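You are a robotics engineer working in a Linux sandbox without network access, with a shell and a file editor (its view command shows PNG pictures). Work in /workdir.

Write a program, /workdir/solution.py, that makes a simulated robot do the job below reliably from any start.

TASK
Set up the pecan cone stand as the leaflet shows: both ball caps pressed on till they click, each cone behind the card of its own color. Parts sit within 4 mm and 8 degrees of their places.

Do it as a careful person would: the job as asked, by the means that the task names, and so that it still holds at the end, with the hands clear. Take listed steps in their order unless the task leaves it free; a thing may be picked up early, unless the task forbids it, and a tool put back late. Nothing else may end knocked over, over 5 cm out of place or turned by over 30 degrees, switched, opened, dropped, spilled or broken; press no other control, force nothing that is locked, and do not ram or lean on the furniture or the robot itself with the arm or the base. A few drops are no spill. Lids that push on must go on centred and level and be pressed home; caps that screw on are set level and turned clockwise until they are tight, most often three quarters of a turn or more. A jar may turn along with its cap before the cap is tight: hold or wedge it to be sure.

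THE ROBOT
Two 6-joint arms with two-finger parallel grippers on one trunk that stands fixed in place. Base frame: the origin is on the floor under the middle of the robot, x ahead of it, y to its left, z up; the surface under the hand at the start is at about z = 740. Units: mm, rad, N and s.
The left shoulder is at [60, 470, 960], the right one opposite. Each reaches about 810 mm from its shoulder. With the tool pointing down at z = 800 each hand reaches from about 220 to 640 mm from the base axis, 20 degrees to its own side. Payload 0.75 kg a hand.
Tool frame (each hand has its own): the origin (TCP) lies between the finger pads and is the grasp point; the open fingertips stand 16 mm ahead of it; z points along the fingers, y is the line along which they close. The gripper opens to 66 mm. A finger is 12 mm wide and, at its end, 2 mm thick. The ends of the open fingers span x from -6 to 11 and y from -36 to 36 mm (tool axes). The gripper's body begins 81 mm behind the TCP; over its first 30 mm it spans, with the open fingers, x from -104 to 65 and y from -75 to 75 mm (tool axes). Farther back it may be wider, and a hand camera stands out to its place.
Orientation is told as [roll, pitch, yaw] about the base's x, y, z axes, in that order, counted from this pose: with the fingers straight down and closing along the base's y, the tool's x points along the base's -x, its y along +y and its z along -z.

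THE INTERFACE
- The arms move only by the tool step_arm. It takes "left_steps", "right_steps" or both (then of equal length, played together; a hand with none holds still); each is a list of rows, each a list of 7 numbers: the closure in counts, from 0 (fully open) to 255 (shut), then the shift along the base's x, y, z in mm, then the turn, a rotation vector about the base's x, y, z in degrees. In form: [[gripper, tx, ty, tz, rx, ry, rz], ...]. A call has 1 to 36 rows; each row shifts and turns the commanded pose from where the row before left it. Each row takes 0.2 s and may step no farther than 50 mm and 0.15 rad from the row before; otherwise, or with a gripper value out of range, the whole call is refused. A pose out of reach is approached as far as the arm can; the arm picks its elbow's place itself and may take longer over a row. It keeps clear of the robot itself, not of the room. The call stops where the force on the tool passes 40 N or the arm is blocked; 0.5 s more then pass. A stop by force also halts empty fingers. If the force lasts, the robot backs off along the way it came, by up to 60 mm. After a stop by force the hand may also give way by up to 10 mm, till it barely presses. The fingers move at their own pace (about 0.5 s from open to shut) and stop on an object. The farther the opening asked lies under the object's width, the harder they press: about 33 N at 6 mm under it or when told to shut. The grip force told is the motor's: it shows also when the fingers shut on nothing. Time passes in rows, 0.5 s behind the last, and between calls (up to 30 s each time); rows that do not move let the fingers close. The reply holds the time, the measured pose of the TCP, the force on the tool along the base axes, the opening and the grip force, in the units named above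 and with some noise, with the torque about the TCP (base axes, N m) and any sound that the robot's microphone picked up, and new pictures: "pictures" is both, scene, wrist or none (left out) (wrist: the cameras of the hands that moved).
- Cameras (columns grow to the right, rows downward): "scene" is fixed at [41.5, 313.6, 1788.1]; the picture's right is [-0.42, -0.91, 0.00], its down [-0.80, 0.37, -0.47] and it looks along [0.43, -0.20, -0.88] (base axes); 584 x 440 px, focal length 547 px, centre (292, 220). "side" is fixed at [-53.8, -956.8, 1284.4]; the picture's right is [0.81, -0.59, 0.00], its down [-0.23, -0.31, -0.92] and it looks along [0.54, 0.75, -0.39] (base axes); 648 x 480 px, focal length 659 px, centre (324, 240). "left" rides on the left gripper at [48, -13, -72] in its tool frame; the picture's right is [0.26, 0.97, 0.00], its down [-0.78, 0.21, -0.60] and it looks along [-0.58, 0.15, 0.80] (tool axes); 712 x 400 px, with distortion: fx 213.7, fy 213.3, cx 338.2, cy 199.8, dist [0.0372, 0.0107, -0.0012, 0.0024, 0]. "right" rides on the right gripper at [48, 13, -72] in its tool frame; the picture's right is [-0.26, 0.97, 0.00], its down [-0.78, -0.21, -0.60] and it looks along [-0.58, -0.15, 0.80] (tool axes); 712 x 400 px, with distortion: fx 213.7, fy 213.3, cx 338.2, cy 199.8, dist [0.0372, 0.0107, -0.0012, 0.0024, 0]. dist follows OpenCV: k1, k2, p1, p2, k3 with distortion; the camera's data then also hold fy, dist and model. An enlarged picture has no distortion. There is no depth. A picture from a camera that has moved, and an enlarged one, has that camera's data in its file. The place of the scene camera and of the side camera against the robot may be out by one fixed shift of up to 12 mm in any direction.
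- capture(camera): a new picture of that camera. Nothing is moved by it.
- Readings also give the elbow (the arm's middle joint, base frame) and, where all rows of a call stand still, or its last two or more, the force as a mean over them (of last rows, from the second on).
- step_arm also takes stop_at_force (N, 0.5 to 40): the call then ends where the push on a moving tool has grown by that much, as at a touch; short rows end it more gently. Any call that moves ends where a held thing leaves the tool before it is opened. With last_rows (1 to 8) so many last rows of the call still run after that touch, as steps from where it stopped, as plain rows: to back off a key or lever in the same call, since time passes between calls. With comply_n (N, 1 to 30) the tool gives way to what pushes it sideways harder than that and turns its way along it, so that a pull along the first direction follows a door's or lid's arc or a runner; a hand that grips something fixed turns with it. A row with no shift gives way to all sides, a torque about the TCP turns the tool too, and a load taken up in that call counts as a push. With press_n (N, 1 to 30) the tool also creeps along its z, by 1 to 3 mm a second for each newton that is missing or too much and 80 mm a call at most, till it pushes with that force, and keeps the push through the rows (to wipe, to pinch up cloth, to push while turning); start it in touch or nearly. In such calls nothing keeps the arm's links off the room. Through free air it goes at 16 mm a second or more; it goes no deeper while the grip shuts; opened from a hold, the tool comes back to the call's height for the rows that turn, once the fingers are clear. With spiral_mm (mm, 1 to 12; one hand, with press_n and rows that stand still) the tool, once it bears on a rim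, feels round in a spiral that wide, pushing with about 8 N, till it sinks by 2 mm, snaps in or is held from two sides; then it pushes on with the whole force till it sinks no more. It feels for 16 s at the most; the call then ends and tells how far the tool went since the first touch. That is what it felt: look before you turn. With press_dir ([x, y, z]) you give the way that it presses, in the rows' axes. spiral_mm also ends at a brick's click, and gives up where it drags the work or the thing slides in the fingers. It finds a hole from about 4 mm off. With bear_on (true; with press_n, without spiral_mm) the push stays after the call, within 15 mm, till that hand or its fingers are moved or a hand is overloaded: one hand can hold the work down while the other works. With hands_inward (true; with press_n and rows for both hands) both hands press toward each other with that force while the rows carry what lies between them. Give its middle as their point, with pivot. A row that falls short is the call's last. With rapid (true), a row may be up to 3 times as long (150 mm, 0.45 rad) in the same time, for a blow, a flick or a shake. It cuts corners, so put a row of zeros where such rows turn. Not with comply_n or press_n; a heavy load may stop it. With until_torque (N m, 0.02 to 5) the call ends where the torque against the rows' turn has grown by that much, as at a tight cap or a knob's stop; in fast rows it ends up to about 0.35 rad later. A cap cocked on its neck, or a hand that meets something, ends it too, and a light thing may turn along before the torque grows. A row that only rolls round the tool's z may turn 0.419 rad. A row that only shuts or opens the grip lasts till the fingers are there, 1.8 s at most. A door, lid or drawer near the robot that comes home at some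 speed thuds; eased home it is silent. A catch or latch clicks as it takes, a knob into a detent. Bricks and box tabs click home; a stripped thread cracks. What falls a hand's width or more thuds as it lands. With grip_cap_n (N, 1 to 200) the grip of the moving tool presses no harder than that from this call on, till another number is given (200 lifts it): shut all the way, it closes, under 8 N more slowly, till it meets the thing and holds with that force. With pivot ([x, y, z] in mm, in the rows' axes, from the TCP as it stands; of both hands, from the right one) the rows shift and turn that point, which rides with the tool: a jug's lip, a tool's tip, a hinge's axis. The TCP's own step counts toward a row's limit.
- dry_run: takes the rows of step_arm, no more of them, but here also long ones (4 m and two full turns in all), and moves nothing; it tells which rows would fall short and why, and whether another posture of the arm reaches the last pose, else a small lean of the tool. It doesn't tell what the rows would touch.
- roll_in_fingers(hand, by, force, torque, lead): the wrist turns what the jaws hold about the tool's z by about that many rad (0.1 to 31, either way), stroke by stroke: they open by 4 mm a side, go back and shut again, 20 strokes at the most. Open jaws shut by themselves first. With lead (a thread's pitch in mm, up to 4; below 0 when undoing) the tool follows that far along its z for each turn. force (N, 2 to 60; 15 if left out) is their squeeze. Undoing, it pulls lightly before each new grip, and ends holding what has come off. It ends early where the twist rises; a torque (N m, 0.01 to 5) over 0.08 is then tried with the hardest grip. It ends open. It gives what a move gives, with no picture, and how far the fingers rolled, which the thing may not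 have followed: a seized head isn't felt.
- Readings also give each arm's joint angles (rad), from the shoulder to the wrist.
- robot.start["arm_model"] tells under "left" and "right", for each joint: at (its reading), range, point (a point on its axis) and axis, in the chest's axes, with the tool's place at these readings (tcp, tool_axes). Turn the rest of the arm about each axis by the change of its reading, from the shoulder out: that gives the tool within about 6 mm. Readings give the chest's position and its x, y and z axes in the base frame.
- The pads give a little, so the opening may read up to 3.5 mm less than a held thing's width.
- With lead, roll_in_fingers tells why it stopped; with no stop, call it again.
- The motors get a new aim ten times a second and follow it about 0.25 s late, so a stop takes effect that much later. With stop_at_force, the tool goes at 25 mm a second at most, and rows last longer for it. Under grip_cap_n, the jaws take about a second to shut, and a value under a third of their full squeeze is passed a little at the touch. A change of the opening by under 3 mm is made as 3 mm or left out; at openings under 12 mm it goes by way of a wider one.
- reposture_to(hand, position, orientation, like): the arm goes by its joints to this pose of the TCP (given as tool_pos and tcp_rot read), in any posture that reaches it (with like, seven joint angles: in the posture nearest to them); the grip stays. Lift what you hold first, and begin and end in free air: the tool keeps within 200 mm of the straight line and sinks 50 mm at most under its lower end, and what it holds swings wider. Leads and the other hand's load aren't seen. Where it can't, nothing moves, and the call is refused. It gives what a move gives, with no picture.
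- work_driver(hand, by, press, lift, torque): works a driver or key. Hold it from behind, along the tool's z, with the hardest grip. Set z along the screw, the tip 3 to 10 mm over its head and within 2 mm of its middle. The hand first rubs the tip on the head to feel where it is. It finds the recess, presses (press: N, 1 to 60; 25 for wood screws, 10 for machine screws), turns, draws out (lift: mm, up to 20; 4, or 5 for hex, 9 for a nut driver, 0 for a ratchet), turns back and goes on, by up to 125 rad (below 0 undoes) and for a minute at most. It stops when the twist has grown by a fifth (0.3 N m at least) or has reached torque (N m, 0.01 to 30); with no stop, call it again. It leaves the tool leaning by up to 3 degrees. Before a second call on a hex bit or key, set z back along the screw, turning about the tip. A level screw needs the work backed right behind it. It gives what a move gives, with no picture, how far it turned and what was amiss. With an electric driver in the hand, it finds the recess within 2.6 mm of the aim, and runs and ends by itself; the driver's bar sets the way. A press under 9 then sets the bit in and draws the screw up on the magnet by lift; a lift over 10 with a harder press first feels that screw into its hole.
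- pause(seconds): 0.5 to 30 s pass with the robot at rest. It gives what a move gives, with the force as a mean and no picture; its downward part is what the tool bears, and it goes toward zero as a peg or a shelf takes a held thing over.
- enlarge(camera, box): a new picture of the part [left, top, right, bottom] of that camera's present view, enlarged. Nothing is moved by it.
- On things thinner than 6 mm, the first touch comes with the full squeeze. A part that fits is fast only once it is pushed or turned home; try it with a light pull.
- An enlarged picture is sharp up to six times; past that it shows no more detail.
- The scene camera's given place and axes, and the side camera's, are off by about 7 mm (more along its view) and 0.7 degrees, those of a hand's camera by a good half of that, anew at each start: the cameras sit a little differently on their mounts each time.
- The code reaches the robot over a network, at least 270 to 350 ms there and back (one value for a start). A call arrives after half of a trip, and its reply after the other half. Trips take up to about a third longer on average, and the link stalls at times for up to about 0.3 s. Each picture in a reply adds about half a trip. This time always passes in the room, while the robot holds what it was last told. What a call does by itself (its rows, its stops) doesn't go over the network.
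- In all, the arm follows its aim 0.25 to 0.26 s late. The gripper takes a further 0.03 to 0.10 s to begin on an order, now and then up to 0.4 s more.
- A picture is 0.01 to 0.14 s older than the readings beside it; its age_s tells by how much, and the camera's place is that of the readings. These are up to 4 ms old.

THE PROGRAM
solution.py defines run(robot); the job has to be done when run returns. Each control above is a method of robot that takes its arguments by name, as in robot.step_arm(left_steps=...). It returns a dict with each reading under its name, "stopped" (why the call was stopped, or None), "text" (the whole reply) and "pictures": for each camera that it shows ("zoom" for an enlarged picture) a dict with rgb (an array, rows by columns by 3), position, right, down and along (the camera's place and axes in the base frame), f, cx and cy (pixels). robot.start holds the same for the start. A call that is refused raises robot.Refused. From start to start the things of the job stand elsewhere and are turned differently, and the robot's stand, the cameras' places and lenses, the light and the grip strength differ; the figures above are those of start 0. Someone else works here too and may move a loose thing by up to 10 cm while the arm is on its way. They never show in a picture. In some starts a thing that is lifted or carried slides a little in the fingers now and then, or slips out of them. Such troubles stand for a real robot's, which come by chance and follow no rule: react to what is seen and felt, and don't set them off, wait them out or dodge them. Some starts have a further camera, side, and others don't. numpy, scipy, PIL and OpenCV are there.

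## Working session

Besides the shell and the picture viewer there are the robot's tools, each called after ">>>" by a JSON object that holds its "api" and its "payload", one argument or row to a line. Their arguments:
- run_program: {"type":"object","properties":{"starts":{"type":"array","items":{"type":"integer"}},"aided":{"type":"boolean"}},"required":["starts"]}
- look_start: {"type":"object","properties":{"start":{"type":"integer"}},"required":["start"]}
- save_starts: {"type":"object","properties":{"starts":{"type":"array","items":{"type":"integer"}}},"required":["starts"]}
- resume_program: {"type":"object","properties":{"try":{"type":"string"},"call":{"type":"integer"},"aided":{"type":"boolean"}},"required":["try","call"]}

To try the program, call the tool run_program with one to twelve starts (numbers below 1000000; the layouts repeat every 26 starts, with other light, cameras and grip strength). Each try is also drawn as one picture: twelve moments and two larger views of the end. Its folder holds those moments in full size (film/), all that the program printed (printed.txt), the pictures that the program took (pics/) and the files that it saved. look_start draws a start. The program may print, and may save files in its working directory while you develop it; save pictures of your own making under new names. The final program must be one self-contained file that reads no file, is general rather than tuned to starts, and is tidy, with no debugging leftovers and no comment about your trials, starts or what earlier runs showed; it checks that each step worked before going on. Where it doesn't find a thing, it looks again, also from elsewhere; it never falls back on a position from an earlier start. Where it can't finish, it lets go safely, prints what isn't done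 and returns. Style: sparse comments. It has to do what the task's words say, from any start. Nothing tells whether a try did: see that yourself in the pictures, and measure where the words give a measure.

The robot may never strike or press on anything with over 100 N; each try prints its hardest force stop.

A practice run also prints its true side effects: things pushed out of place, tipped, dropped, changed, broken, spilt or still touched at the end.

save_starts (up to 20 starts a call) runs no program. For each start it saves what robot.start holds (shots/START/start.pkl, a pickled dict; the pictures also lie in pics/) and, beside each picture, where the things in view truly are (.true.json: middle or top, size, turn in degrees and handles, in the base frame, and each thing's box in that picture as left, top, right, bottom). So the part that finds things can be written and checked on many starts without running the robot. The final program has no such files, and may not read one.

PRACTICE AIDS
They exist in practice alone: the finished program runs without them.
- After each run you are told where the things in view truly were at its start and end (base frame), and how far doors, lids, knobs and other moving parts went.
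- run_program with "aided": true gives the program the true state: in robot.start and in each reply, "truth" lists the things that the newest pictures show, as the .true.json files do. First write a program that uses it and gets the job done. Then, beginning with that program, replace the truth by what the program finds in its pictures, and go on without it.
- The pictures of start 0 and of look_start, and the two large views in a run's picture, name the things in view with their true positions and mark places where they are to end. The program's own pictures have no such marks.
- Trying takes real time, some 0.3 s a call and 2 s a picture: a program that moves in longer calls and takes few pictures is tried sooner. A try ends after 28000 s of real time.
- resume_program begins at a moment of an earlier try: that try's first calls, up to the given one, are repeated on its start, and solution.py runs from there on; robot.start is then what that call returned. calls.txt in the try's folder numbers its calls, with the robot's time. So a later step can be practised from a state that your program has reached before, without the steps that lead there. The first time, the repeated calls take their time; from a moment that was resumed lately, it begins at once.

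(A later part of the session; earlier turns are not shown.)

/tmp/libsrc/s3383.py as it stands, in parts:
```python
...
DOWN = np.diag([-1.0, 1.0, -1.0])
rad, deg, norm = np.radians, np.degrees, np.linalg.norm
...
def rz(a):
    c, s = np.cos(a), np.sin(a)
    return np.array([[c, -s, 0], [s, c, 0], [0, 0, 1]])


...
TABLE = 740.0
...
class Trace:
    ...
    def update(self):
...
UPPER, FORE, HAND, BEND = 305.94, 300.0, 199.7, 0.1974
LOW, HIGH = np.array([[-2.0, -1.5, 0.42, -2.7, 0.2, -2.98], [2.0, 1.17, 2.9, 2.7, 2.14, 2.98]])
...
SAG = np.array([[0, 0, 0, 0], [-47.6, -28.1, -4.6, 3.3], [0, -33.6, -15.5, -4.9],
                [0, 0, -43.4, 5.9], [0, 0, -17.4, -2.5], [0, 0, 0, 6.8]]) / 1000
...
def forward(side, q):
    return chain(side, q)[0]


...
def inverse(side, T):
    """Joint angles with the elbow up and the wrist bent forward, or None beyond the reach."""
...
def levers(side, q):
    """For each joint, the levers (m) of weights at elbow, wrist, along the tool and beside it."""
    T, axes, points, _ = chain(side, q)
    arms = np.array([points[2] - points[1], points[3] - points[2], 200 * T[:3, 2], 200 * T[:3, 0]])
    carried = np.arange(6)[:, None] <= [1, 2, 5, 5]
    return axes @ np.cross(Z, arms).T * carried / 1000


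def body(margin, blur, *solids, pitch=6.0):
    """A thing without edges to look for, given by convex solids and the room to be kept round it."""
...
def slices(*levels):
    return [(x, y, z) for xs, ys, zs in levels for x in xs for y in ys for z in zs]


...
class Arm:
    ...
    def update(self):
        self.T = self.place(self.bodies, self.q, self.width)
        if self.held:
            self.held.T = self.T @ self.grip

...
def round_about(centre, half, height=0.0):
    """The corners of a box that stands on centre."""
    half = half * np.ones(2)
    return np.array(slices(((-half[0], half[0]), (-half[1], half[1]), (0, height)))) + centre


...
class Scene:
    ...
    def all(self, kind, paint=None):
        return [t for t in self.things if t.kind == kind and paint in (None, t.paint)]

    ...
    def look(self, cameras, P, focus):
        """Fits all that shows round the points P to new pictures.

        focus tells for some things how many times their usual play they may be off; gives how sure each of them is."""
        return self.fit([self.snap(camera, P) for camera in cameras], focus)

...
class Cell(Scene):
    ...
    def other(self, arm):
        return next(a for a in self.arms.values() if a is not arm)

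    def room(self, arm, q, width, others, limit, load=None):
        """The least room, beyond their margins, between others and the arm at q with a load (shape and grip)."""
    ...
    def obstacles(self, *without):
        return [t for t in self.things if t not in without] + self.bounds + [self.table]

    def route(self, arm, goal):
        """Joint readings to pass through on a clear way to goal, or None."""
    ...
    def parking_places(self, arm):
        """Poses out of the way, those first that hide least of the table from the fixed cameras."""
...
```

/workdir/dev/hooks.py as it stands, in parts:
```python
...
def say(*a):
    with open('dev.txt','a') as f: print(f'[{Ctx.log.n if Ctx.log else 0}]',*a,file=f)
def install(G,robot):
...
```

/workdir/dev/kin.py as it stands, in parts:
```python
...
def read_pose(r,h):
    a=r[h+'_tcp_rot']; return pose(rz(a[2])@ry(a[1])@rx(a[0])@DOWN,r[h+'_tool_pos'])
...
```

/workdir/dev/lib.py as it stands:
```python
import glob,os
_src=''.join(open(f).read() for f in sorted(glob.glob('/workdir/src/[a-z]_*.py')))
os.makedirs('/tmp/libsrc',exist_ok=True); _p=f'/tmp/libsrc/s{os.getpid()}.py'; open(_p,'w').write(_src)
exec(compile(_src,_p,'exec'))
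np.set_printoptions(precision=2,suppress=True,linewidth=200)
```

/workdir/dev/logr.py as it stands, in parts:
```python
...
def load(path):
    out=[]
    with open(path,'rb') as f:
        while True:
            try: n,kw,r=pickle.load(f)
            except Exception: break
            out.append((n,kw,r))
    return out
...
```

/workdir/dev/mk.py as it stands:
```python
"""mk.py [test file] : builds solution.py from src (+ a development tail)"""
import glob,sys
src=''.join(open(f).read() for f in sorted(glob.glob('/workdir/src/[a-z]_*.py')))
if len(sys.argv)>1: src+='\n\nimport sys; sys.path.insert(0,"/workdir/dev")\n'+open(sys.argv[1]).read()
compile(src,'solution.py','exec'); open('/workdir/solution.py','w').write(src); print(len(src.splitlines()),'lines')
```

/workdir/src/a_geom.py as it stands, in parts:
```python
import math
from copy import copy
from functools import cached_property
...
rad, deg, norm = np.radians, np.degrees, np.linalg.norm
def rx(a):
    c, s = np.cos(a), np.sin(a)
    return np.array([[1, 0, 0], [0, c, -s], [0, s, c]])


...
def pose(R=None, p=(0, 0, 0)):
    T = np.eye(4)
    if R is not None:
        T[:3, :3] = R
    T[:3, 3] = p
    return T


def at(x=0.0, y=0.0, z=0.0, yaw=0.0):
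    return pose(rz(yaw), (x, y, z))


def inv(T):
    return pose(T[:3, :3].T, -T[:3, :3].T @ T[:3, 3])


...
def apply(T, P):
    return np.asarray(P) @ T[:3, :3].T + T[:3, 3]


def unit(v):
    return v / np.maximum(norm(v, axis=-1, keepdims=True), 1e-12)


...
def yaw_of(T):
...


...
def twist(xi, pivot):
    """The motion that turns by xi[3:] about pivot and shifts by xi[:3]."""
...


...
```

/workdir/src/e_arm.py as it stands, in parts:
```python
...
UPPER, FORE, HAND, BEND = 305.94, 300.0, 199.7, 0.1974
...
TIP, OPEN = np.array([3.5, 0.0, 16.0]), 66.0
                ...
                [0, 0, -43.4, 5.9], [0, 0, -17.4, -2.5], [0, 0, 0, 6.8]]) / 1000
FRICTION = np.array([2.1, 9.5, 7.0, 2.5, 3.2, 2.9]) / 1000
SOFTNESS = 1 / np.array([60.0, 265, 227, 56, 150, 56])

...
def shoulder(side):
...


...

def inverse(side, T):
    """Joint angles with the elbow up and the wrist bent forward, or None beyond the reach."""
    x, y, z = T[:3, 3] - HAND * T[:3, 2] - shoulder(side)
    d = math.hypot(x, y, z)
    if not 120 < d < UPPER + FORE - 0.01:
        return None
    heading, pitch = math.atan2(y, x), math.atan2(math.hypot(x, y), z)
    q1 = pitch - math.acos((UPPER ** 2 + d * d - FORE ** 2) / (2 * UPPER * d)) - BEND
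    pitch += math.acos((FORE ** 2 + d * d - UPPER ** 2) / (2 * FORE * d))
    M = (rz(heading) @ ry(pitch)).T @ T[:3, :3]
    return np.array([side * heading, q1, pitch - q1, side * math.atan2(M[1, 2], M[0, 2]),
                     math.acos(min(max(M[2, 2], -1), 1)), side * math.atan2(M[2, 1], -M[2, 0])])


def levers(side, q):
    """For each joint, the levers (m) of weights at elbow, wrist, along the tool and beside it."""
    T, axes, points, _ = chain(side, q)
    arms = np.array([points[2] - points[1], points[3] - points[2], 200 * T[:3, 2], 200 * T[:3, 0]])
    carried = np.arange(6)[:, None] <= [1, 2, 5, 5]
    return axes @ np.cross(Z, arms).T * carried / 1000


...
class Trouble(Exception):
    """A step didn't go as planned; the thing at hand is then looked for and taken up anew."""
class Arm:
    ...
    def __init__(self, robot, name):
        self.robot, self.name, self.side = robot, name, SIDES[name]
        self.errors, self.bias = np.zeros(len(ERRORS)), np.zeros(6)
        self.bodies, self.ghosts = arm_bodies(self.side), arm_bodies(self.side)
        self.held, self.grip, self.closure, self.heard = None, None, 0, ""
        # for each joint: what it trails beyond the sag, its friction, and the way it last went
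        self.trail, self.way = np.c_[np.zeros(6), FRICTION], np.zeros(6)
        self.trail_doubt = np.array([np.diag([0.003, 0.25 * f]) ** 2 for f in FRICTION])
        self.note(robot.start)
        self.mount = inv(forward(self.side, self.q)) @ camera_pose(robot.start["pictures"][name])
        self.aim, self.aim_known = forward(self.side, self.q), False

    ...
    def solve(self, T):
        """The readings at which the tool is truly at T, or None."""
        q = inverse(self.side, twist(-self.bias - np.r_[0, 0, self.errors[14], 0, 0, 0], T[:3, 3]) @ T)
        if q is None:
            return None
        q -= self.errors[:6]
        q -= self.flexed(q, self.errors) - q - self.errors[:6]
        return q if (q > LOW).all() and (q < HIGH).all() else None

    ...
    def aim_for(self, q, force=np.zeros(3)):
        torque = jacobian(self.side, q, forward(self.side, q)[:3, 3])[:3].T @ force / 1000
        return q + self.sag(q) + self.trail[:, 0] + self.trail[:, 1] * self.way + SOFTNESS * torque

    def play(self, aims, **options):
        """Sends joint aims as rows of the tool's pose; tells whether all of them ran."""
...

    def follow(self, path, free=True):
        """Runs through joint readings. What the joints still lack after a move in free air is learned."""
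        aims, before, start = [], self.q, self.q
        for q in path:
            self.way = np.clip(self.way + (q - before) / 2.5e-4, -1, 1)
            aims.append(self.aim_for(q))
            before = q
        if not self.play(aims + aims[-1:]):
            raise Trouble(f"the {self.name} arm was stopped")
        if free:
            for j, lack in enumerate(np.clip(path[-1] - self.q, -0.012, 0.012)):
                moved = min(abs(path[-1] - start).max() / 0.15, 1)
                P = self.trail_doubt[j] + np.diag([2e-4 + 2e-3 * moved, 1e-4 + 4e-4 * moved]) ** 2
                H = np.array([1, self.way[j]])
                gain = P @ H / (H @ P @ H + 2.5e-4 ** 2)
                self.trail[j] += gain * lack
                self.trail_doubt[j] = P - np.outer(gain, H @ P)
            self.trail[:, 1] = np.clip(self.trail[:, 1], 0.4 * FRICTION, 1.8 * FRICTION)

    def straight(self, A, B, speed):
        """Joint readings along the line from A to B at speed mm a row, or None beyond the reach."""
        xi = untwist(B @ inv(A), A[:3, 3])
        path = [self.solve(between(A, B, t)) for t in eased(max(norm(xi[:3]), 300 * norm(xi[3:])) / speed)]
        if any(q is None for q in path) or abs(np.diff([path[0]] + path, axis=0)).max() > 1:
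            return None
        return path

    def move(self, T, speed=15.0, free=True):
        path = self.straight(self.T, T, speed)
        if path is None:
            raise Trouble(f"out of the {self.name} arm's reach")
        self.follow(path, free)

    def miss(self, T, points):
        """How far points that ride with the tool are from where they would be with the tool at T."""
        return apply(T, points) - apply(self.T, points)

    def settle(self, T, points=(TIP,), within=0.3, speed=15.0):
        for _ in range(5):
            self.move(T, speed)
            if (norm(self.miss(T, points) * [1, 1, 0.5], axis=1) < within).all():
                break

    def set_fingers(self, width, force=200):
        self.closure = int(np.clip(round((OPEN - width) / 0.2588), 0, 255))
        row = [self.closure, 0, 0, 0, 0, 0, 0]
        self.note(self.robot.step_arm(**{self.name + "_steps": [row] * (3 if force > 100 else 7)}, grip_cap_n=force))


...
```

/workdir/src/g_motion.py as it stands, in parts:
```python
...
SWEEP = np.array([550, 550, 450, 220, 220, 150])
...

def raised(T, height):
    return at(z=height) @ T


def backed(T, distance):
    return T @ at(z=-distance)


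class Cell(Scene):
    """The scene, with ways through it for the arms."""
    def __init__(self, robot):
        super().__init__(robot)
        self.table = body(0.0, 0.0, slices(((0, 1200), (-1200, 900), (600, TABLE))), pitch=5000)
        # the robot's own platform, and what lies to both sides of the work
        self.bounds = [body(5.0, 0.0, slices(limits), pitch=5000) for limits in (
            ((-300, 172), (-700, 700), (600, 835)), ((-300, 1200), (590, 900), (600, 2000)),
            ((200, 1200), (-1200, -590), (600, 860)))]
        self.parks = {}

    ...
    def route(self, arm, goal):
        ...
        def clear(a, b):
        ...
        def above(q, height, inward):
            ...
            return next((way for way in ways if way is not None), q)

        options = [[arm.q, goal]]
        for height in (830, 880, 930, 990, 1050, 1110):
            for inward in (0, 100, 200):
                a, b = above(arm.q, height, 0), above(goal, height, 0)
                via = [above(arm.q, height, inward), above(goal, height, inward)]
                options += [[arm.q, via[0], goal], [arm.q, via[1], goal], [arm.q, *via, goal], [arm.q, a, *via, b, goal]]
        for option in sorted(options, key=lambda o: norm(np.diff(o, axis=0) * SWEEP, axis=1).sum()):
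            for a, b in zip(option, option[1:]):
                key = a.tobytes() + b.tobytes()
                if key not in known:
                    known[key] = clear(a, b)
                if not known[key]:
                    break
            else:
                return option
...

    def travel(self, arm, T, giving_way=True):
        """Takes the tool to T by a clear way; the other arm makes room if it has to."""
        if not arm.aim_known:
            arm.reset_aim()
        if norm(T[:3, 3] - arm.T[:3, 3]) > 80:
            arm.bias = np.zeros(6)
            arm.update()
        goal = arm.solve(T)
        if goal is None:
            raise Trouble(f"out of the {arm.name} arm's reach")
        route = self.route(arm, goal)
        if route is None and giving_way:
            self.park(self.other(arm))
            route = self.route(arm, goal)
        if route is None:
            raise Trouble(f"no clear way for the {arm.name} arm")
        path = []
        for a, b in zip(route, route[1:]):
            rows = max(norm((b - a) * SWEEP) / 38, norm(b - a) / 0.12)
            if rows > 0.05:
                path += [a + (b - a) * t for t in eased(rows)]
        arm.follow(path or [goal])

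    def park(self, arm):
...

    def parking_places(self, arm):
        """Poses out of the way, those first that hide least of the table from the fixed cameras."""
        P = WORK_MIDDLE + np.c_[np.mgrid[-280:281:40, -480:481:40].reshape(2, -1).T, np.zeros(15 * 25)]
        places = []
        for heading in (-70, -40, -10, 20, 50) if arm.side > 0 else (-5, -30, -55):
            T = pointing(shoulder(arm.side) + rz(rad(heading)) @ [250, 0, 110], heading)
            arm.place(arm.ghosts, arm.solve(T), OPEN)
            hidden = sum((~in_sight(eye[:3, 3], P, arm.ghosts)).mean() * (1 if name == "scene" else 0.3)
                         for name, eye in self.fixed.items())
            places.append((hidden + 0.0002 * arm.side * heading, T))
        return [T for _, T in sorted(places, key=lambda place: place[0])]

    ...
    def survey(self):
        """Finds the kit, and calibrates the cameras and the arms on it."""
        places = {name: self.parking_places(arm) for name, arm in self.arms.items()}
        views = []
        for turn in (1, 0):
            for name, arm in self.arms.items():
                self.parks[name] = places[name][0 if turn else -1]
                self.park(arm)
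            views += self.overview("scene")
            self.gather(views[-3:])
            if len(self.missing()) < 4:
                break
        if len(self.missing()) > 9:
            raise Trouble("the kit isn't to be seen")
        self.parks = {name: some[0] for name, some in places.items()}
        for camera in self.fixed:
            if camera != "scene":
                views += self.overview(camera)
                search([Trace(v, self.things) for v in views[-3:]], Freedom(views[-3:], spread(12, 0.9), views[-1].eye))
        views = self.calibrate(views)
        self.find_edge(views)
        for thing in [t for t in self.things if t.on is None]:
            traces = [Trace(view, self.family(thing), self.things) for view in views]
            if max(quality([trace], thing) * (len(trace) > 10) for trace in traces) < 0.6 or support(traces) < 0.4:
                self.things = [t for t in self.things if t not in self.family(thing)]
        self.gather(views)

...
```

```bash
cd /workdir; cat > /tmp/k9.py <<'E'
import sys,pickle,glob; sys.path.insert(0,'dev')
from lib import *; from logr import load,pic; import kin
run=sorted(glob.glob('runs/*_start0'))[-1]; print(open(run+'/printed.txt').read()[:900])
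s=lambda v,f='%6.1f':' '.join(f%x for x in v)
a0=None
for n,kw,r in load(run+'/log.pkl'):
    if n=='note':
        q=inverse(1,kin.read_pose(last,'right')); a=inverse(1,kw['aim']); q=q+(levers(1,q)*SAG).sum(1)
        if a0 is None: a0=a
        print('%8s'%kw['tag'],s((a-a0)*1e3,'%4.0f'),'|',s((q-a0)*1e3),'| lag',s((a-q)*1e3),s(last['right_contact_force'],'%4.1f'))
    else: last=r
E
python3 /tmp/k9.py
```

```text
time_s: 19.2
left_tool_pos: [379.2, 173.9, 982.3]
left_tcp_rot: [0.011, 0.012, -0.002]
left_contact_force: [-0.5, 0.0, -0.3]
left_moment: [0.0, -0.07, 0.0]
left_gripper_width: 65.9
left_grip_force: 0.1
left_joint angles: [0.747, 0.29, 0.0, 1.443, 0.002, 1.426, 0.744]
left_elbow: [165.0, 373.1, 1229.
time_s: 77.7
left_tool_pos: [379.4, 174.1, 982.1]
left_tcp_rot: [0.011, 0.014, -0.001]
left_contact_force: [-0.8, -0.7, -0.1]
left_moment: [0.01, -0.01, 0.01]
left_gripper_width: 65.9
left_grip_force: 0.1
left_joint angles: [0.745, 0.29, 0.0, 1.443, 0.002, 1.428, 0.744]
left_elbow: [165.0, 373.1, 12

     pre    0    0    0    0    0    0 |    0.0   -6.1  -11.4   -3.9    8.1    3.3 | lag   -0.0    6.1   11.4    3.9   -8.1   -3.3  0.6 -0.6  2.7
 complyy    1    0   -0   -1    0    2 |    0.5   -6.5   -9.1   -5.4    3.7    4.0 | lag    0.9    6.8    8.7    4.7   -3.6   -2.3  1.0 -1.2  3.2
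 complyy    3    1   -1   -1    0    3 |    1.2   -6.8   -7.5   -5.7    2.5    4.8 | lag    1.5    7.5    6.7    4.4   -2.3   -1.4  1.7 -0.6  2.9
 complyy    4    1   -1   -2    0    5 |    0.6   -5.8   -8.4   -3.6    4.9    2.7 | lag    3.5    6.7    7.2    1.7   -4.7    2.5  2.7 -0.4  3.0
 complyy    5    1   -2   -3    0    7 |    3.5   -5.8   -7.6   -5.0    4.1    6.3 | lag    1.9    7.0    6.0    2.4   -3.8    0.6  1.3 -0.5  1.8
 complyy    7    2   -2   -3    0    9 |    3.5   -5.8   -6.9   -5.0    3.3    6.3 | lag    3.2    7.4    4.9    1.7   -3.0    2.3 -0.2 -0.1  2.8
 complyy    8    2   -2   -4    0   10 |    5.5   -5.0   -6.9   -4.5    2.8    7.9 | lag    2.6    6.8    4.5    0.6   -2.4    2.5 -1.1 -0.4  1.7
 complyy    9    2   -3   -5    0   12 |    7.6   -5.5   -5.6   -5.5    1.9   10.5 | lag    1.9    7.6    2.7    0.9   -1.4    1.6 -1.3 -0.3  1.0
 complyy   11    2   -3   -5    1   14 |    8.0   -4.4   -7.1   -6.6    4.2   11.4 | lag    2.9    6.9    3.8    1.4   -3.7    2.4 -1.6 -0.1  1.6
 complyy   12    3   -4   -6    1   16 |   10.5   -4.7   -6.4   -8.2    3.7   15.8 | lag    1.7    7.5    2.7    2.3   -3.1   -0.3 -1.6 -0.7  1.4
 complyy   14    3   -4   -7    1   17 |   10.5   -4.5   -6.2   -8.2    3.4   15.8 | lag    3.1    7.6    2.1    1.7   -2.7    1.5 -2.8 -0.8  0.5
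 complyy   15    3   -5   -7    1   19 |   14.9   -4.4   -7.1  -10.2    4.1   21.5 | lag   -0.0    7.8    2.6    3.1   -3.3   -2.4 -3.5 -1.1  0.2
 complyy   16    4   -5   -8    1   21 |   14.6   -4.3   -6.9  -10.1    3.8   21.1 | lag    1.6    8.1    1.9    2.3   -2.9   -0.4 -2.7 -1.5  1.2
 complyy   18    4   -5   -8    1   22 |   14.8   -3.8   -7.1  -10.2    3.6   21.4 | lag    2.7    7.9    1.7    1.7   -2.6    1.1 -3.1 -0.3  0.7
 complyy   19    4   -6   -9    1   24 |   17.2   -3.9   -6.3  -11.2    2.8   24.3 | lag    1.7    8.3    0.5    2.1   -1.7   -0.1 -1.7 -1.0 -0.3
 complyp   19    6   -8   -8    5   24 |   17.2   -3.8   -6.1  -11.2    2.4   24.3 | lag    1.4    9.4   -1.9    3.0    2.2   -0.7 -2.2 -0.8  1.6
 complyp   18    7  -10   -7    8   23 |   17.8   -2.7   -7.7  -12.4    4.8   25.5 | lag    0.5    9.5   -2.6    4.9    3.4   -2.5 -5.4 -1.1  0.1
 complyp   18    8  -13   -7   12   22 |   17.7   -2.4   -8.1  -12.4    4.9   25.4 | lag    0.3   10.4   -4.5    5.7    6.9   -3.0 -4.2 -0.4  0.0
 complyp   18    9  -15   -6   15   22 |   16.5    2.3  -10.3   -3.3   15.3   20.9 | lag    1.2    6.9   -4.5   -2.6    0.1    0.9 -6.4 -0.6 -1.9
 complyp   17   10  -17   -5   19   21 |   16.1    1.7   -9.7   -2.2   13.5   19.9 | lag    1.4    8.8   -7.3   -2.8    5.5    1.3 -5.7 -0.1 -1.2
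 complyp   17   12  -19   -4   23   21 |   16.3    1.9  -10.4   -2.3   13.9   20.2 | lag    0.9    9.8   -8.8   -2.0    8.6    0.5 -5.6 -0.4 -1.1
 complyp   17   13  -21   -3   26   20 |   17.6    2.8  -15.2   -5.1   23.8   24.8 | lag   -0.7   10.1   -6.3    1.6    2.3   -4.7 -7.5 -2.7 -1.2
 complyp   17   14  -24   -3   30   20 |   17.0    6.3  -19.0   -3.5   27.4   23.0 | lag   -0.5    7.8   -4.8    0.8    2.3   -3.4 -7.3 -0.4 -1.9
 complyp   16   15  -26   -2   33   19 |   16.6    7.0  -20.2   -3.3   28.0   22.4 | lag   -0.3    8.4   -5.7    1.4    5.2   -3.5 -6.9 -1.2 -1.8
 complyp   16   17  -28   -1   37   18 |   16.3    7.6  -24.2   -2.8   36.7   21.5 | lag   -0.3    9.0   -4.1    1.7    0.2   -3.1 -8.0 -1.8 -1.2
 complyp   16   18  -30   -0   40   18 |   18.4    7.2  -24.5   -6.3   36.9   25.9 | lag   -2.7   10.7   -5.9    5.9    3.6   -8.0 -7.4 -1.7 -0.8
 complyp   15   19  -33    0   44   17 |   18.0    9.4  -26.7   -4.8   41.2   23.2 | lag   -2.6    9.7   -6.0    5.1    2.8   -5.8 -7.1 -2.3 -1.7
 complyp   15   20  -35    1   48   17 |   17.8    9.8  -28.4   -4.8   42.5   23.0 | lag   -2.7   10.5   -6.5    5.8    5.1   -6.2 -6.9 -1.8 -1.8
 complyp   15   22  -37    2   51   16 |   17.4   13.3  -31.7   -4.5   47.7   23.1 | lag   -2.6    8.3   -5.5    6.4    3.5   -6.8 -7.8 -0.8 -1.4
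  comply   -2   -5    1    3   -3   -8 |   -0.2   11.1   -8.9    6.1    4.2  -10.1 | lag   -1.9  -15.9    9.8   -3.0   -6.7    1.8  9.9  2.4 -0.3
  comply   14   14  -10  -28   -8   27 |   10.5   11.2   -9.1  -20.9   -3.1   22.8 | lag    3.3    2.9   -1.0   -7.2   -5.3    3.8 -3.5 -1.5  0.2
  comply    8  -18   38  -19  -25   21 |   10.0   -3.9   28.9  -19.1  -22.1   20.6 | lag   -1.8  -13.8    9.4    0.5   -3.2    0.0  9.6  2.2 -1.3
  comply   -1    1    3   22  -15  -16 |    1.6   -4.8   12.4   19.9  -22.0  -17.4 | lag   -2.1    5.8   -9.2    2.2    7.1    1.9 -5.5 -1.4 -2.0
  comply    5   10   -4  -17   -9   10 |    1.2    2.1   -0.1  -12.1   -8.5    4.7 | lag    3.7    7.6   -3.9   -4.7   -0.5    5.0 -7.4 -1.8 -1.4
  comply   -4   -8   12   13   -2  -15 |   -3.3    2.6    1.9   14.8    0.0  -16.1 | lag   -1.1  -10.5   10.2   -1.5   -2.5    0.8  6.4  1.8 -1.5
  comply  -11  -17   19   35  -19  -48 |   -8.2   -4.5   11.0   31.8  -17.0  -43.6 | lag   -3.0  -12.7    8.1    3.1   -1.6   -4.1  4.8  1.9 -3.6
  comply   -0   21  -35   10   33  -28 |   -3.3   10.4  -28.1   10.4   29.2  -29.2 | lag    3.2   10.6   -7.2   -0.8    3.7    1.0 -8.2 -1.7 -1.4
  comply   13   18  -29  -21   14   15 |    9.1   11.9  -28.4  -14.2   23.2    7.8 | lag    4.3    6.3   -0.8   -7.2   -9.6    7.7 -6.8 -1.7  0.4
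  comply    4  -20   25    2  -21   12 |   10.5   -5.8   14.2   -9.6  -13.6   18.4 | lag   -6.3  -13.9   11.1   11.3   -7.8   -6.8  9.0  2.4 -1.2
  comply   -6  -11   -6   -6   22    0 |   -2.4   -7.8    0.7   -8.2   14.9    6.0 | lag   -3.2   -2.9   -7.0    2.2    7.1   -5.5 -2.3  0.2 -3.0
  comply   20   17  -31  -39   20   29 |   18.4    5.3  -21.7  -40.7   17.6   31.9 | lag    1.3   11.4   -9.2    1.4    2.5   -2.4 -7.4 -2.2 -0.1
  comply    0   -2  -17  -17   14   -4 |    2.5    4.9  -21.7  -18.6   13.5   -3.2 | lag   -2.5   -6.7    5.0    1.2    0.4   -0.9  1.9  0.2 -1.5
  comply   23    2   -4  -28   -1   51 |   23.3    5.2  -14.3  -34.6    3.3   56.2 | lag   -0.3   -3.2   10.2    6.2   -4.6   -5.3  5.9  1.3  0.6
  comply   -4  -18   20   30  -13  -40 |    0.4   -3.0    7.8   22.5   -6.6  -32.5 | lag   -4.1  -14.7   12.4    7.6   -6.6   -7.0  8.4  2.7 -1.3
  comply   15    5   -3  -12    3    8 |   13.0   -3.2    1.2  -11.3    1.5    8.2 | lag    2.1    7.7   -3.7   -0.6    1.1    0.0 -7.0 -1.2 -1.4
     pre    0    0    0    0    0    0 |    5.7   -2.7   -0.5  -10.3    4.0    7.1 | lag   -5.7    2.7    0.5   10.3   -4.0   -7.1 -1.7 -0.5  1.4
 torquey    1    0   -0   -1    0    2 |    5.6   -2.6   -1.1  -10.3    4.4    7.0 | lag   -4.2    2.9    0.7    9.6   -4.4   -5.3 -0.6 -0.6  0.5
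 torquey    3    1   -1   -1    0    3 |    4.7   -3.1   -0.3   -7.6    2.7    4.5 | lag   -2.0    3.7   -0.5    6.3   -2.5   -1.0 -0.8 -0.3  1.1
 torquey    4    1   -1   -2    0    5 |    4.9   -2.8   -0.8   -7.7    2.8    4.8 | lag   -0.8    3.7   -0.4    5.7   -2.6    0.4  0.0 -0.3  0.2
 torquey    5    1   -2   -3    0    7 |    4.8   -2.6   -1.3   -7.7    3.2    4.7 | lag    0.6    3.9   -0.3    5.1   -2.9    2.2 -1.2  0.5 -0.1
 torquey    7    2   -2   -3    0    9 |    7.5   -2.2   -1.3   -8.4    2.9    9.6 | lag   -0.7    3.7   -0.8    5.2   -2.6   -1.0 -1.0 -0.6  0.4
 torquey    8    2   -2   -4    0   10 |    6.6   -2.8   -0.5   -5.8    1.2    7.1 | lag    1.6    4.6   -2.0    1.9   -0.8    3.3 -0.6 -1.2  0.0
 torquey    9    2   -3   -5    0   12 |    8.5   -2.8   -0.7   -8.9    1.0   13.0 | lag    1.0    5.0   -2.2    4.4   -0.6   -0.9 -4.4 -1.3 -0.3
 torquey   11    2   -3   -5    1   14 |   10.0   -2.2   -2.3   -9.6    2.0   14.9 | lag    0.8    4.7   -0.9    4.4   -1.4   -1.1 -2.9 -1.1 -0.1
 torquey   12    3   -4   -6    1   16 |   12.8   -2.1   -2.4  -10.9    2.0   18.5 | lag   -0.7    4.9   -1.3    5.0   -1.3   -2.9 -0.2 -0.2  0.9
 torquey   14    3   -4   -7    1   17 |   12.8   -2.0   -3.0  -10.9    2.4   18.4 | lag    0.7    5.1   -1.2    4.4   -1.7   -1.1 -1.2 -0.3  0.6
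 torquey   15    3   -5   -7    1   19 |   13.5   -1.5   -3.6  -11.2    2.5   19.4 | lag    1.3    4.9   -0.9    4.1   -1.7   -0.4 -3.4 -1.3 -1.4
 torquey   16    4   -5   -8    1   21 |   15.7   -2.3   -2.5  -11.3    0.3   21.7 | lag    0.5    6.0   -2.5    3.5    0.6   -0.9 -1.6 -0.8 -0.6
 torquey   18    4   -5   -8    1   22 |   18.2   -2.0   -2.1  -12.5   -0.4   24.9 | lag   -0.7    6.0   -3.3    4.0    1.4   -2.4 -1.1 -1.1 -0.4
 torquey   19    4   -6   -9    1   24 |   18.2   -1.7   -2.5  -12.4   -0.3   24.8 | lag    0.7    6.1   -3.3    3.3    1.4   -0.6 -1.0 -1.6  0.1
 torquep   19    6   -8   -8    5   24 |   20.3   -1.7   -4.0  -13.5    1.1   27.6 | lag   -1.7    7.3   -4.1    5.2    3.5   -4.0 -2.8 -1.1 -1.4
 torquep   18    7  -10   -7    8   23 |   20.5   -1.5   -7.4  -13.9    9.7   29.5 | lag   -2.2    8.3   -2.9    6.5   -1.5   -6.5 -7.3 -1.5 -1.1
 torquep   18    8  -13   -7   12   22 |   19.1   -1.6   -7.4  -11.6    8.9   23.8 | lag   -1.1    9.6   -5.1    4.9    2.9   -1.5 -6.5 -2.0 -0.6
 torquep   18    9  -15   -6   15   22 |   19.0   -1.2   -8.4  -11.5    9.4   23.7 | lag   -1.3   10.4   -6.4    5.7    6.0   -1.9 -6.1 -0.5 -0.8
 torquep   17   10  -17   -5   19   21 |   20.4    0.6  -10.0  -15.2   14.0   29.0 | lag   -3.0    9.9   -7.0   10.1    5.0   -7.8 -7.7 -2.0 -1.3
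 torquep   17   12  -19   -4   23   21 |   20.0    0.0   -9.5  -14.1   12.2   28.0 | lag   -2.8   11.7   -9.7    9.9   10.4   -7.4 -7.0 -0.5 -2.1
 torquep   17   13  -21   -3   26   20 |   19.6    6.0  -18.9   -7.2   30.9   23.8 | lag   -2.7    6.9   -2.6    3.8   -4.8   -3.7 -6.8 -1.7 -1.1
 torquep   17   14  -24   -3   30   20 |   19.1    5.6  -18.7   -6.2   29.2   22.8 | lag   -2.5    8.5   -5.0    3.5    0.5   -3.3 -6.3 -0.2 -1.5
 torquep   16   15  -26   -2   33   19 |   19.0    5.9  -19.9   -6.1   30.1   22.7 | lag   -2.7    9.4   -6.1    4.2    3.2   -3.7 -5.8 -1.0 -1.4
 torquep   16   17  -28   -1   37   18 |   19.2    5.9  -20.2   -6.3   30.4   23.0 | lag   -3.3   10.7   -8.1    5.1    6.5   -4.6 -6.5 -0.9 -2.7
 torquep   16   18  -30   -0   40   18 |   18.8    7.5  -24.3   -5.7   38.3   21.9 | lag   -3.2   10.3   -6.1    5.3    2.2   -4.0 -7.3 -1.3 -0.9
 torquep   15   19  -33    0   44   17 |   18.8    6.9  -23.4   -5.7   35.8   21.0 | lag   -3.4   12.2   -9.3    6.0    8.2   -3.6 -6.2 -1.7 -0.2
 torquep   15   20  -35    1   48   17 |   19.1    9.8  -26.1   -7.1   41.5   21.8 | lag   -4.0   10.5   -8.9    8.1    6.0   -5.0 -6.7 -0.9 -1.4
 torquep   15   22  -37    2   51   16 |   19.0   10.1  -27.2   -7.0   42.4   21.7 | lag   -4.2   11.5  -10.0    8.9    8.8   -5.4 -6.8 -1.3 -2.0
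  torque    1   10   -1  -15    0   -5 |    1.3   10.2   -8.3  -14.6    4.6   -6.2 | lag   -0.6    0.1    6.9   -0.3   -4.1    1.0  5.5  1.5  1.1
  torque   -1   -9    4  -18    0   -1 |   -0.9    4.2   -7.9  -16.7    6.7   -2.8 | lag   -0.3  -13.7   12.0   -1.3   -6.6    1.5  9.0  2.5 -0.9
  torque    6  -17   29    0  -13    3 |    3.0   -2.2   17.6   -6.2   -5.0    4.5 | lag    3.0  -15.0   11.7    6.3   -8.4   -1.2  9.5  1.2 -0.8
  torque  -15    3  -22   26   28  -41 |  -13.7   -2.3  -17.7   24.2   27.8  -41.1 | lag   -1.6    5.6   -4.1    2.1    0.2   -0.3 -3.9 -0.6 -1.2
  torque   16    9  -13  -35    6   42 |   11.7    1.0  -18.6  -25.3    9.8   32.5 | lag    4.3    8.0    5.2   -9.3   -3.8    9.8 -2.5 -0.7  1.9
  torque   12  -14   27  -23  -23   19 |   12.2   -0.5   16.1  -21.6  -19.0   21.3 | lag   -0.6  -13.7   11.2   -1.7   -4.1   -2.2  9.9  2.8 -0.7
  torque   -1   13  -20   26   22  -26 |    5.6    0.8  -11.3   20.3   16.6  -18.5 | lag   -6.1   11.8   -8.4    5.9    5.3   -7.3 -7.9 -2.0 -1.2
  torque   10  -18   20    5    2    4 |    7.6   -3.2    9.8    4.5    3.6   -0.1 | lag    2.6  -15.1    9.8    0.5   -1.6    3.8  9.0  2.4 -2.0
  torque   -4    6   15    5  -30  -22 |   -0.7   -1.5   12.1    5.0  -24.7  -19.8 | lag   -3.5    7.6    3.1    0.2   -5.3   -1.9 -2.1  0.3  2.9
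  torque    8    2    7  -20   -8   36 |    8.0   -1.9   12.2  -22.5  -10.9   39.7 | lag   -0.3    3.5   -5.2    2.4    3.0   -3.7 -2.0 -1.0 -2.3
  torque   13   13   -7  -43    6   37 |   10.7    4.3   -3.5  -41.7    8.5   38.9 | lag    2.6    8.6   -3.7   -1.8   -2.5   -1.7 -7.9 -2.8 -0.9
  torque    3  -12   -4  -11   17   27 |    7.8    0.8   -3.6  -14.9   20.3   30.9 | lag   -5.2  -12.9   -0.7    4.4   -3.3   -4.2  2.2  0.6 -4.5
  torque    2   17  -37    4   31   -3 |    4.4    4.6  -27.4    6.8   27.0   -1.6 | lag   -2.0   12.5   -9.5   -3.2    3.7   -1.3 -7.3 -1.2 -1.0
  torque   -6   -0   23   13  -48  -11 |   -4.8    5.5   18.9   17.3  -41.5  -12.5 | lag   -0.8   -5.7    4.3   -4.0   -6.5    1.9  9.6  2.2 -0.4
  torque   -8   -8    5    2   -1  -16 |   -5.9   -2.9   18.9   10.1  -11.1  -18.5 | lag   -1.7   -5.4  -13.6   -7.9    9.7    2.7  0.8  0.0 -5.1
  torque   21  -13   19  -32  -28   53 |   19.7   -4.8   18.4  -29.5  -28.4   54.1 | lag    1.0   -8.4    0.6   -2.3    0.5   -1.3  8.8  1.8 -1.9
```

```bash
cd /workdir; cat > /tmp/k10.py <<'E'
import sys,pickle,glob; sys.path.insert(0,'dev'); sys.path.insert(0,'/tmp')
from lib import *; from k6 import seq
S=seq('runs/013_start0/log.pkl')+seq('runs/016_start0/log.pkl')
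A=np.array([s[1][-1] for s in S]); Q=np.array([s[2] for s in S])
TA=[forward(1,a) for a in A]; TQ=[forward(1,q) for q in Q]
def feats(T):
    R=T[:3,:3]; F={}
    for nm,M in (('R',R),('RD',R@DOWN)):
        r=Rotation.from_matrix(M)
        for i,v in enumerate(r.as_euler('xyz')): F[f'{nm} eul{i}']=v
        for i,v in enumerate(r.as_quat(canonical=True)): F[f'{nm} quat{i}']=v
        for i,v in enumerate(r.as_rotvec()): F[f'{nm} rv{i}']=v
    for i in range(3):
        F[f'p{i}']=T[i,3]/1000; F[f'w{i}']=(T[i,3]-HAND*T[i,2])/1000
        for k in range(3): F[f'm{i}{k}']=R[i,k]
    for i,v in enumerate(inverse(1,T)): F[f'q{i}']=v
    return F
FA=[feats(T) for T in TA]; FQ=[feats(T) for T in TQ]
out=[]
for k in FA[0]:
    a=np.array([f[k] for f in FA]); q=np.array([f[k] for f in FQ]); e=q-a; e=e-e.mean()
    steps=np.exp(np.linspace(np.log(.0004),np.log(.03),3000))
    # is the error a periodic function of the command?
    c=abs(np.exp(2j*np.pi*a[None]/steps[:,None])@e)/np.sqrt((e*e).sum())
    out.append((c.max(),k,steps[c.argmax()],e.std()))
for o in sorted(out,reverse=True)[:10]: print('%.2f %s step %.5f sd %.4f'%o)
print(len(S))
E
python3 /tmp/k10.py
```

```text
6.55 w0 step 0.02431 sd 0.0019
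5.43 p2 step 0.00360 sd 0.0027
5.41 m21 step 0.00063 sd 0.0038
5.18 p1 step 0.01442 sd 0.0009
5.03 RD rv1 step 0.00257 sd 0.0068
4.90 R quat3 step 0.00125 sd 0.0033
4.90 RD quat1 step 0.00125 sd 0.0033
4.75 w1 step 0.01604 sd 0.0010
4.42 R rv2 step 0.00048 sd 0.0041
4.29 R eul0 step 0.00070 sd 0.0042
221
```

```bash
cd /workdir
python3 - <<'E'
import re
s=open('src/e_arm.py').read()
s=s.replace('''FRICTION = np.array([2.1, 9.5, 7.0, 2.5, 3.2, 2.9]) / 1000
''','''FRICTION = np.array([1.8, 10.5, 7.0, 1.2, 3.0, 2.2]) / 1000
REVERSAL = np.array([3, 0.7, 1.5, 5, 4, 4]) / 1000
''')
a=s.index('def inverse(side, T):'); b=s.index('def levers(')
s=s[:a]+'''def inverse(side, T):
    """Joint angles for one or many poses, with the elbow up and the wrist bent forward; straight if out of reach."""
    x, y, z = np.moveaxis(T[..., :3, 3] - HAND * T[..., :3, 2] - shoulder(side), -1, 0)
    d = np.clip(np.sqrt(x * x + y * y + z * z), 100, UPPER + FORE - 0.01)
    heading, pitch = np.arctan2(y, x), np.arctan2(np.hypot(x, y), z)
    q1 = pitch - np.arccos((UPPER ** 2 + d * d - FORE ** 2) / (2 * UPPER * d)) - BEND
    pitch = pitch + np.arccos((FORE ** 2 + d * d - UPPER ** 2) / (2 * FORE * d))
    c, s, cp, sp = (f(a)[..., None] for a in (heading, pitch) for f in (np.cos, np.sin))
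    ahead, across, up = c * T[..., 0, :3] + s * T[..., 1, :3], c * T[..., 1, :3] - s * T[..., 0, :3], T[..., 2, :3]
    under, along = cp * ahead - sp * up, sp * ahead + cp * up
    return np.stack([side * heading, q1, pitch - q1, side * np.arctan2(across[..., 2], under[..., 2]),
                     np.arccos(np.clip(along[..., 2], -1, 1)), side * np.arctan2(along[..., 1], -along[..., 0])], -1)


'''+s[b:]
s=s.replace('''        # for each joint: what it trails beyond the sag, its friction, and the way it last went
        self.trail, self.way = np.c_[np.zeros(6), FRICTION], np.zeros(6)
        self.trail_doubt = np.array([np.diag([0.003, 0.25 * f]) ** 2 for f in FRICTION])
''','''        # for each joint: what it trails beyond sag and friction, and the way it last went
        self.trail, self.way = np.zeros(6), np.zeros(6)
''')
s=s.replace('''        if q is None:
            return None
        q -= self.errors[:6]
''','''        if q[2] < BEND + 0.05:
            return None
        q -= self.errors[:6]
''')
s=s.replace("self.trail[:, 0] + self.trail[:, 1] * self.way","self.trail + FRICTION * self.way")
a=s.index('    def follow('); b=s.index('    def straight(')
s=s[:a]+'''    def follow(self, path, free=True):
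        """Runs through joint readings. What the joints still lack after a move in free air is learned."""
        aims, before = [], self.q
        for q in path:
            self.way = np.clip(self.way + (q - before) / REVERSAL, -1, 1)
            aims.append(self.aim_for(q))
            before = q
        if not self.play(aims + aims[-1:]):
            raise Trouble(f"the {self.name} arm was stopped")
        if free:
            self.trail = np.clip(self.trail + 0.55 * (path[-1] - self.q), -0.02, 0.02)

'''+s[b:]
a=s.index('    def move('); b=s.index('    def miss(')
s=s[:a]+'''    def move(self, *poses, speed=15.0, free=True):
        paths = [self.straight(A, B, speed) for A, B in zip((self.T,) + poses, poses)]
        if None in paths:
            raise Trouble(f"out of the {self.name} arm's reach")
        self.follow(sum(paths, []), free)

    def descend(self, T, lift=7.0):
        """Comes down to T, always from the same side, as the joints stick."""
        inward = unit((shoulder(self.side) - T[:3, 3]) * [1, 1, 0])
        self.move(pose(p=lift * Z + 2.5 * (inward + np.cross(Z, inward))) @ T, raised(T, 0.7 * lift), T, speed=5)

'''+s[b:]
a=s.index('    def settle('); b=s.index('    def set_fingers(')
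s=s[:a]+s[b:]
open('src/e_arm.py','w').write(s)
g=open('src/g_motion.py').read()
x='''def raised(T, height):
    return at(z=height) @ T


def backed(T, distance):
    return T @ at(z=-distance)


'''
g=g.replace(x,''); open('src/g_motion.py','w').write(g)
a=open('src/a_geom.py').read(); a=a.replace('def inv(T):',x+'def inv(T):').replace('import math\n',''); open('src/a_geom.py','w').write(a)
E
grep -n "math\." src/*; cat > dev/t3.py <<'E'
import hooks,time
from hooks import say,wire
from viz import sheet
def pinch(point, closing, approach):
    R = np.column_stack([np.cross(closing, approach), closing, approach])
    return pose(R, point - R @ TIP)
def run(robot):
    robot=hooks.install(globals(),robot)
    c=Cell(robot); c.survey(); base=c.all('base')[0]; arm=c.arms['left']
    say('base',base.T[:3,3],deg(yaw_of(base.T)))
    opts=[]
    for s in (1,-1):
      for lean in (15,25):
        G=pinch(np.array([-122.8,-20,9]),s*X,rx(rad(lean))@-Z); q=arm.solve(base.T@G)
        if q is not None: opts.append((abs(q[5])+lean/50,G))
    G=min(opts,key=lambda o:o[0])[1]
    arm.set_fingers(17.5); c.travel(arm,backed(base.T@G,45))
    c.look(['left'],round_about(apply(base.T,[-90,0,16]),90),{base:3})
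    for h in (16,14):
        arm.descend(raised(base.T@G,h)); say(arm.miss(raised(base.T@G,h),[TIP]))
        c.look(['left'],round_about(apply(base.T,[-110,-20,16]),60),{base:1})
    arm.descend(raised(base.T@G,12)); say(arm.miss(raised(base.T@G,12),[TIP]))
    arm.move(base.T@G,speed=4,free=False); say(arm.miss(base.T@G,[TIP]))
    arm.set_fingers(0); say('width',arm.width)
    piv=apply(base.T,[0,0,0]); B0=base.T.copy()
    for xi in ([-10,0,0,0,0,0],[-20,0,0,0,0,0],[-20,20,0,0,0,0],[-10,20,0,0,0,.2],[0,30,0,0,0,.4],[10,45,0,0,0,.6],[30,50,0,0,0,.65]):
        B=twist(np.array(xi,float),piv)@B0; H=inv(arm.T)@base.T
        arm.move(B@G,speed=5,free=False); base.T=arm.T@H; base.T=at(*base.T[:2,3],TABLE,yaw_of(base.T))
        r=robot.pause(seconds=.5)
        c.look(['left','scene'],round_about(base.middle,170),{base:10})
        say(xi,'miss',arm.miss(B@G,[TIP]),'base err',(base.T-B)[:3,3],deg(yaw_of(base.T)-yaw_of(B)),'w',arm.width,r['left_contact_force'],r['left_moment'])
    arm.set_fingers(17); arm.move(raised(arm.T,40)); c.park(arm)
E
python3 dev/mk.py dev/t3.py
```

```text
1407 lines
```

>>> {"api": "run_program", "payload": {
  "starts": [0]
}}

```text
start 0: the program crashed; ended at 1 s after 1 calls; force stops 0; side effects: none; picture: runs/017_start0/film.png
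truly, at the start (base frame, mm): stand base middle [592.0, 70.0, 748.0], turned -85.0 degrees; end board middle [510.0, -123.0, 812.0], turned -86.0 degrees; cone shelf middle [355.0, 70.0, 745.0], turned -90.0 degrees; sign post middle [558.0, -220.0, 788.0], turned -86.0 degrees; end board middle [513.0, -173.0, 812.0], turned -86.0 degrees; cone shelf middle [441.0, 55.0, 745.0], turned -92.0 degrees; sign post middle [474.0, -225.0, 788.0], turned -86.0 degrees; sign board middle [516.0, -409.0, 762.0], turned -164.0 degrees; red pecan cone middle [455.0, 255.0, 753.0], turned -90.0 degrees; red pecan cone middle [615.0, 331.0, 753.0], turned -90.0 degrees; red flavor card middle [524.0, -286.0, 766.0], turned -86.0 degrees; green pecan cone middle [455.0, 331.0, 753.0], turned -90.0 degrees; green pecan cone middle [615.0, 407.0, 753.0], turned -90.0 degrees; green flavor card middle [572.0, -283.0, 766.0], turned -86.0 degrees; blue pecan cone middle [455.0, 407.0, 753.0], turned -90.0 degrees; blue pecan cone middle [615.0, 255.0, 753.0], turned -90.0 degrees
truly, at the end (base frame, mm): stand base middle [592.0, 70.0, 748.0], turned -85.0 degrees; end board middle [510.0, -123.0, 812.0], turned -86.0 degrees; cone shelf middle [355.0, 70.0, 745.0], turned -90.0 degrees; sign post middle [558.0, -220.0, 788.0], turned -86.0 degrees; end board middle [513.0, -173.0, 812.0], turned -86.0 degrees; cone shelf middle [441.0, 55.0, 745.0], turned -92.0 degrees; sign post middle [474.0, -225.0, 788.0], turned -86.0 degrees; sign board middle [516.0, -409.0, 762.0], turned -164.0 degrees; red pecan cone middle [455.0, 255.0, 753.0], turned -90.0 degrees; red pecan cone middle [615.0, 331.0, 753.0], turned -90.0 degrees; red flavor card middle [524.0, -286.0, 766.0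], turned -86.0 degrees; green pecan cone middle [455.0, 331.0, 753.0], turned -90.0 degrees; green pecan cone middle [615.0, 407.0, 753.0], turned -90.0 degrees; green flavor card middle [572.0, -283.0, 766.0], turned -86.0 degrees; blue pecan cone middle [455.0, 407.0, 753.0], turned -90.0 degrees; blue pecan cone middle [615.0, 255.0, 753.0], turned -90.0 degrees
Traceback (most recent call last):
  File "solution.py", line 1384, in run
    c=Cell(robot); c.survey(); base=c.all('base')[0]; arm=c.arms['left']
                   ~~~~~~~~^^
  File "solution.py", line 1314, in survey
    self.park(arm)
    ~~~~~~~~~^^^^^
  File "solution.py", line 1287, in park
    self.travel(arm, self.parks[arm.name], giving_way=False)
    ~~~~~~~~~~~^^^^^^^^^^^^^^^^^^^^^^^^^^^^^^^^^^^^^^^^^^^^^
  File "solution.py", line 1278, in travel
    raise Trouble(f"no clear way for the {arm.name} arm")
<run_path>.Trouble: no clear way for the left arm
```

```bash
cd /workdir; cat $(ls -d runs/* | tail -1)/dev.txt
```

```text
cat: runs/017_start0/dev.txt: No such file or directory
```

```bash
cd /workdir; cat > dev/fake.py <<'E'
"""a robot without physics or pictures, for trying the planner"""
import pickle,numpy as np
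class Fake:
    class Refused(Exception): pass
    def __init__(s,G,start):
        s.G=G; s.start=pickle.load(open(f'/workdir/shots/{start}/start.pkl','rb')); s.r={k:v for k,v in s.start.items() if k!='pictures'}; s.aim={}; s.rows=0; s.n=0
        s.r.update(stopped=None,text='')
    def put(s,h):
        G=s.G; side=G['SIDES'][h]; q=G['inverse'](side,s.aim[h]); q=q-(G['levers'](side,q)*G['SAG']).sum(1); T=G['forward'](side,q)
        s.r[h+'_tool_pos']=T[:3,3].copy(); s.r[h+'_tcp_rot']=G['Rotation'].from_matrix(T[:3,:3]@G['DOWN']).as_euler('xyz'); s.n+=1
        return dict(s.r)
    def reposture_to(s,hand,position,orientation):
        G=s.G; s.aim[hand]=G['pose'](G['Rotation'].from_euler('xyz',orientation).as_matrix()@G['DOWN'],position); return s.put(hand)
    def step_arm(s,left_steps=None,right_steps=None,**kw):
        G=s.G; h='left' if left_steps else 'right'
        if h not in s.aim: s.reposture_to(h,s.r[h+'_tool_pos'],s.r[h+'_tcp_rot'])
        for x in left_steps or right_steps:
            T=s.aim[h]; s.aim[h]=G['pose'](G['rot'](np.radians(x[4:]))@T[:3,:3],T[:3,3]+x[1:4]); s.rows+=1; s.r[h+'_gripper_width']=66-x[0]*.2588
        return s.put(h)
E
cat > /tmp/p1.py <<'E'
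import sys; sys.path.insert(0,'dev')
from lib import *; from fake import Fake
c=Cell(Fake(globals(),0)); arm=c.arms['left']
for T in c.parking_places(arm):
    q=arm.solve(T); print(T[:3,3],q,[round(c.room(arm,q,66,[o],60),1) for o in c.obstacles()+c.other(arm).bodies], c.route(arm,q) is not None)
print([round(c.room(arm,arm.q,66,[o],60),1) for o in c.obstacles()+c.other(arm).bodies])
E
python3 /tmp/p1.py; ls shots | tr '\n' ' '; ls shots/0 shots/0/pics
```

```text
[ 309.05  448.21 1070.  ] [ 0.09 -0.36  1.91 -0.    1.6   0.  ] [60, np.float64(48.1), 60, 60, 60, 60, 60, 60, 60] False
[ 276.51  345.   1070.  ] [ 0.52 -0.36  1.91 -0.    1.6  -0.  ] [60, np.float64(-3.9), 60, 60, 60, 60, 60, 60, 60] False
[ 203.39  265.21 1070.  ] [ 0.96 -0.36  1.91 -0.    1.6  -0.  ] [60, np.float64(-36.4), 60, 60, 60, 60, 60, 60, 60] True
[60, np.float64(19.5), 60, 60, 60, 60, 60, 60, 60]
0 1 10 11 12 13 14 15 16 17 18 19 2 20 21 22 23 24 25 3 4 5 6 7 8 9 shots/0:
pics
start.pkl

shots/0/pics:
000_left.json
000_left.png
000_left.true.json
000_right.json
000_right.png
000_right.true.json
000_scene.json
000_scene.png
000_scene.true.json
000_side.json
000_side.png
000_side.true.json
```

```bash
cd /workdir; python3 - <<'E'
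g=open('src/g_motion.py').read()
g=g.replace('''        self.bounds = [body(5.0, 0.0, slices(limits), pitch=5000) for limits in (
            ((-300, 172), (-700, 700), (600, 835)), ((-300, 1200), (590, 900), (600, 2000)),
            ((200, 1200), (-1200, -590), (600, 860)))]''','''        self.bounds = [body(margin, 0.0, slices(limits), pitch=5000) for margin, limits in (
            (5.0, ((-300, 172), (-700, 700), (600, 835))), (-20.0, ((-300, 1200), (590, 900), (600, 2000))),
            (5.0, ((200, 1200), (-1200, -590), (600, 860))))]''')
a=g.index('        for option in sorted(options'); b=g.index('    def travel(')
g=g[:a]+'''        options.sort(key=lambda o: norm(np.diff(o, axis=0) * SWEEP, axis=1).sum())
        rng = np.random.default_rng(0)
        for height in (880, 950, 1030, 1100) * 12:
            a, b = above(arm.q, height, 0), above(goal, height, 0)
            via = np.clip(a + (b - a) * rng.random(6) + rng.normal(size=6) * 0.2, LOW + 0.1, HIGH - 0.1)
            options.append([arm.q, a, via, b, goal])
        for option in options:
            for a, b in zip(option, option[1:]):
                key = a.tobytes() + b.tobytes()
                if key not in known:
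                    known[key] = clear(a, b)
                if not known[key]:
                    break
            else:
                return option
        return None

'''+g[b:]
g=g.replace('''            for name, arm in self.arms.items():
                self.parks[name] = places[name][0 if turn else -1]
                self.park(arm)
''','''            self.parks = {name: some[0 if turn else -1] for name, some in places.items()}
            for name, arm in self.arms.items():
                self.travel(arm, self.parks[name])
''')
g=g.replace("(-5, -30, -55)","(-5, -25, -45)").replace("rz(rad(heading)) @ [250, 0, 110]","rz(rad(heading)) @ [270, 0, 110]")
open('src/g_motion.py','w').write(g)
E
cat > /tmp/p1.py <<'E'
import sys,time; sys.path.insert(0,'dev')
from lib import *; from fake import Fake
for s in range(26):
    c=Cell(Fake(globals(),s)); t=time.time()
    places={n:c.parking_places(a) for n,a in c.arms.items()}
    try:
      for k in (0,-1):
        c.parks={n:p[k] for n,p in places.items()}
        for n,a in c.arms.items(): c.travel(a,c.parks[n])
    except Trouble as e: print(s,k,e)
    print(s,c.robot.rows,round(time.time()-t,1),end=' | ')
E
python3 /tmp/p1.py; python3 dev/mk.py dev/t3.py
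```

```text
0 62 0.7 | 1 94 0.6 | 2 76 0.5 | 3 85 0.5 | 4 69 0.5 | 5 88 0.5 | 6 85 0.6 | 7 81 0.5 | 8 73 0.5 | 9 58 0.5 | 10 90 0.6 | 11 69 0.6 | 12 85 0.6 | 13 91 0.6 | 14 89 0.6 | 15 76 0.6 | 16 85 0.5 | 17 95 0.7 | 18 101 0.6 | 19 96 0.5 | 20 77 0.6 | 21 82 0.6 | 22 79 0.6 | 23 80 0.6 | 24 104 0.6 | 25 69 0.5 | 1413 lines
```

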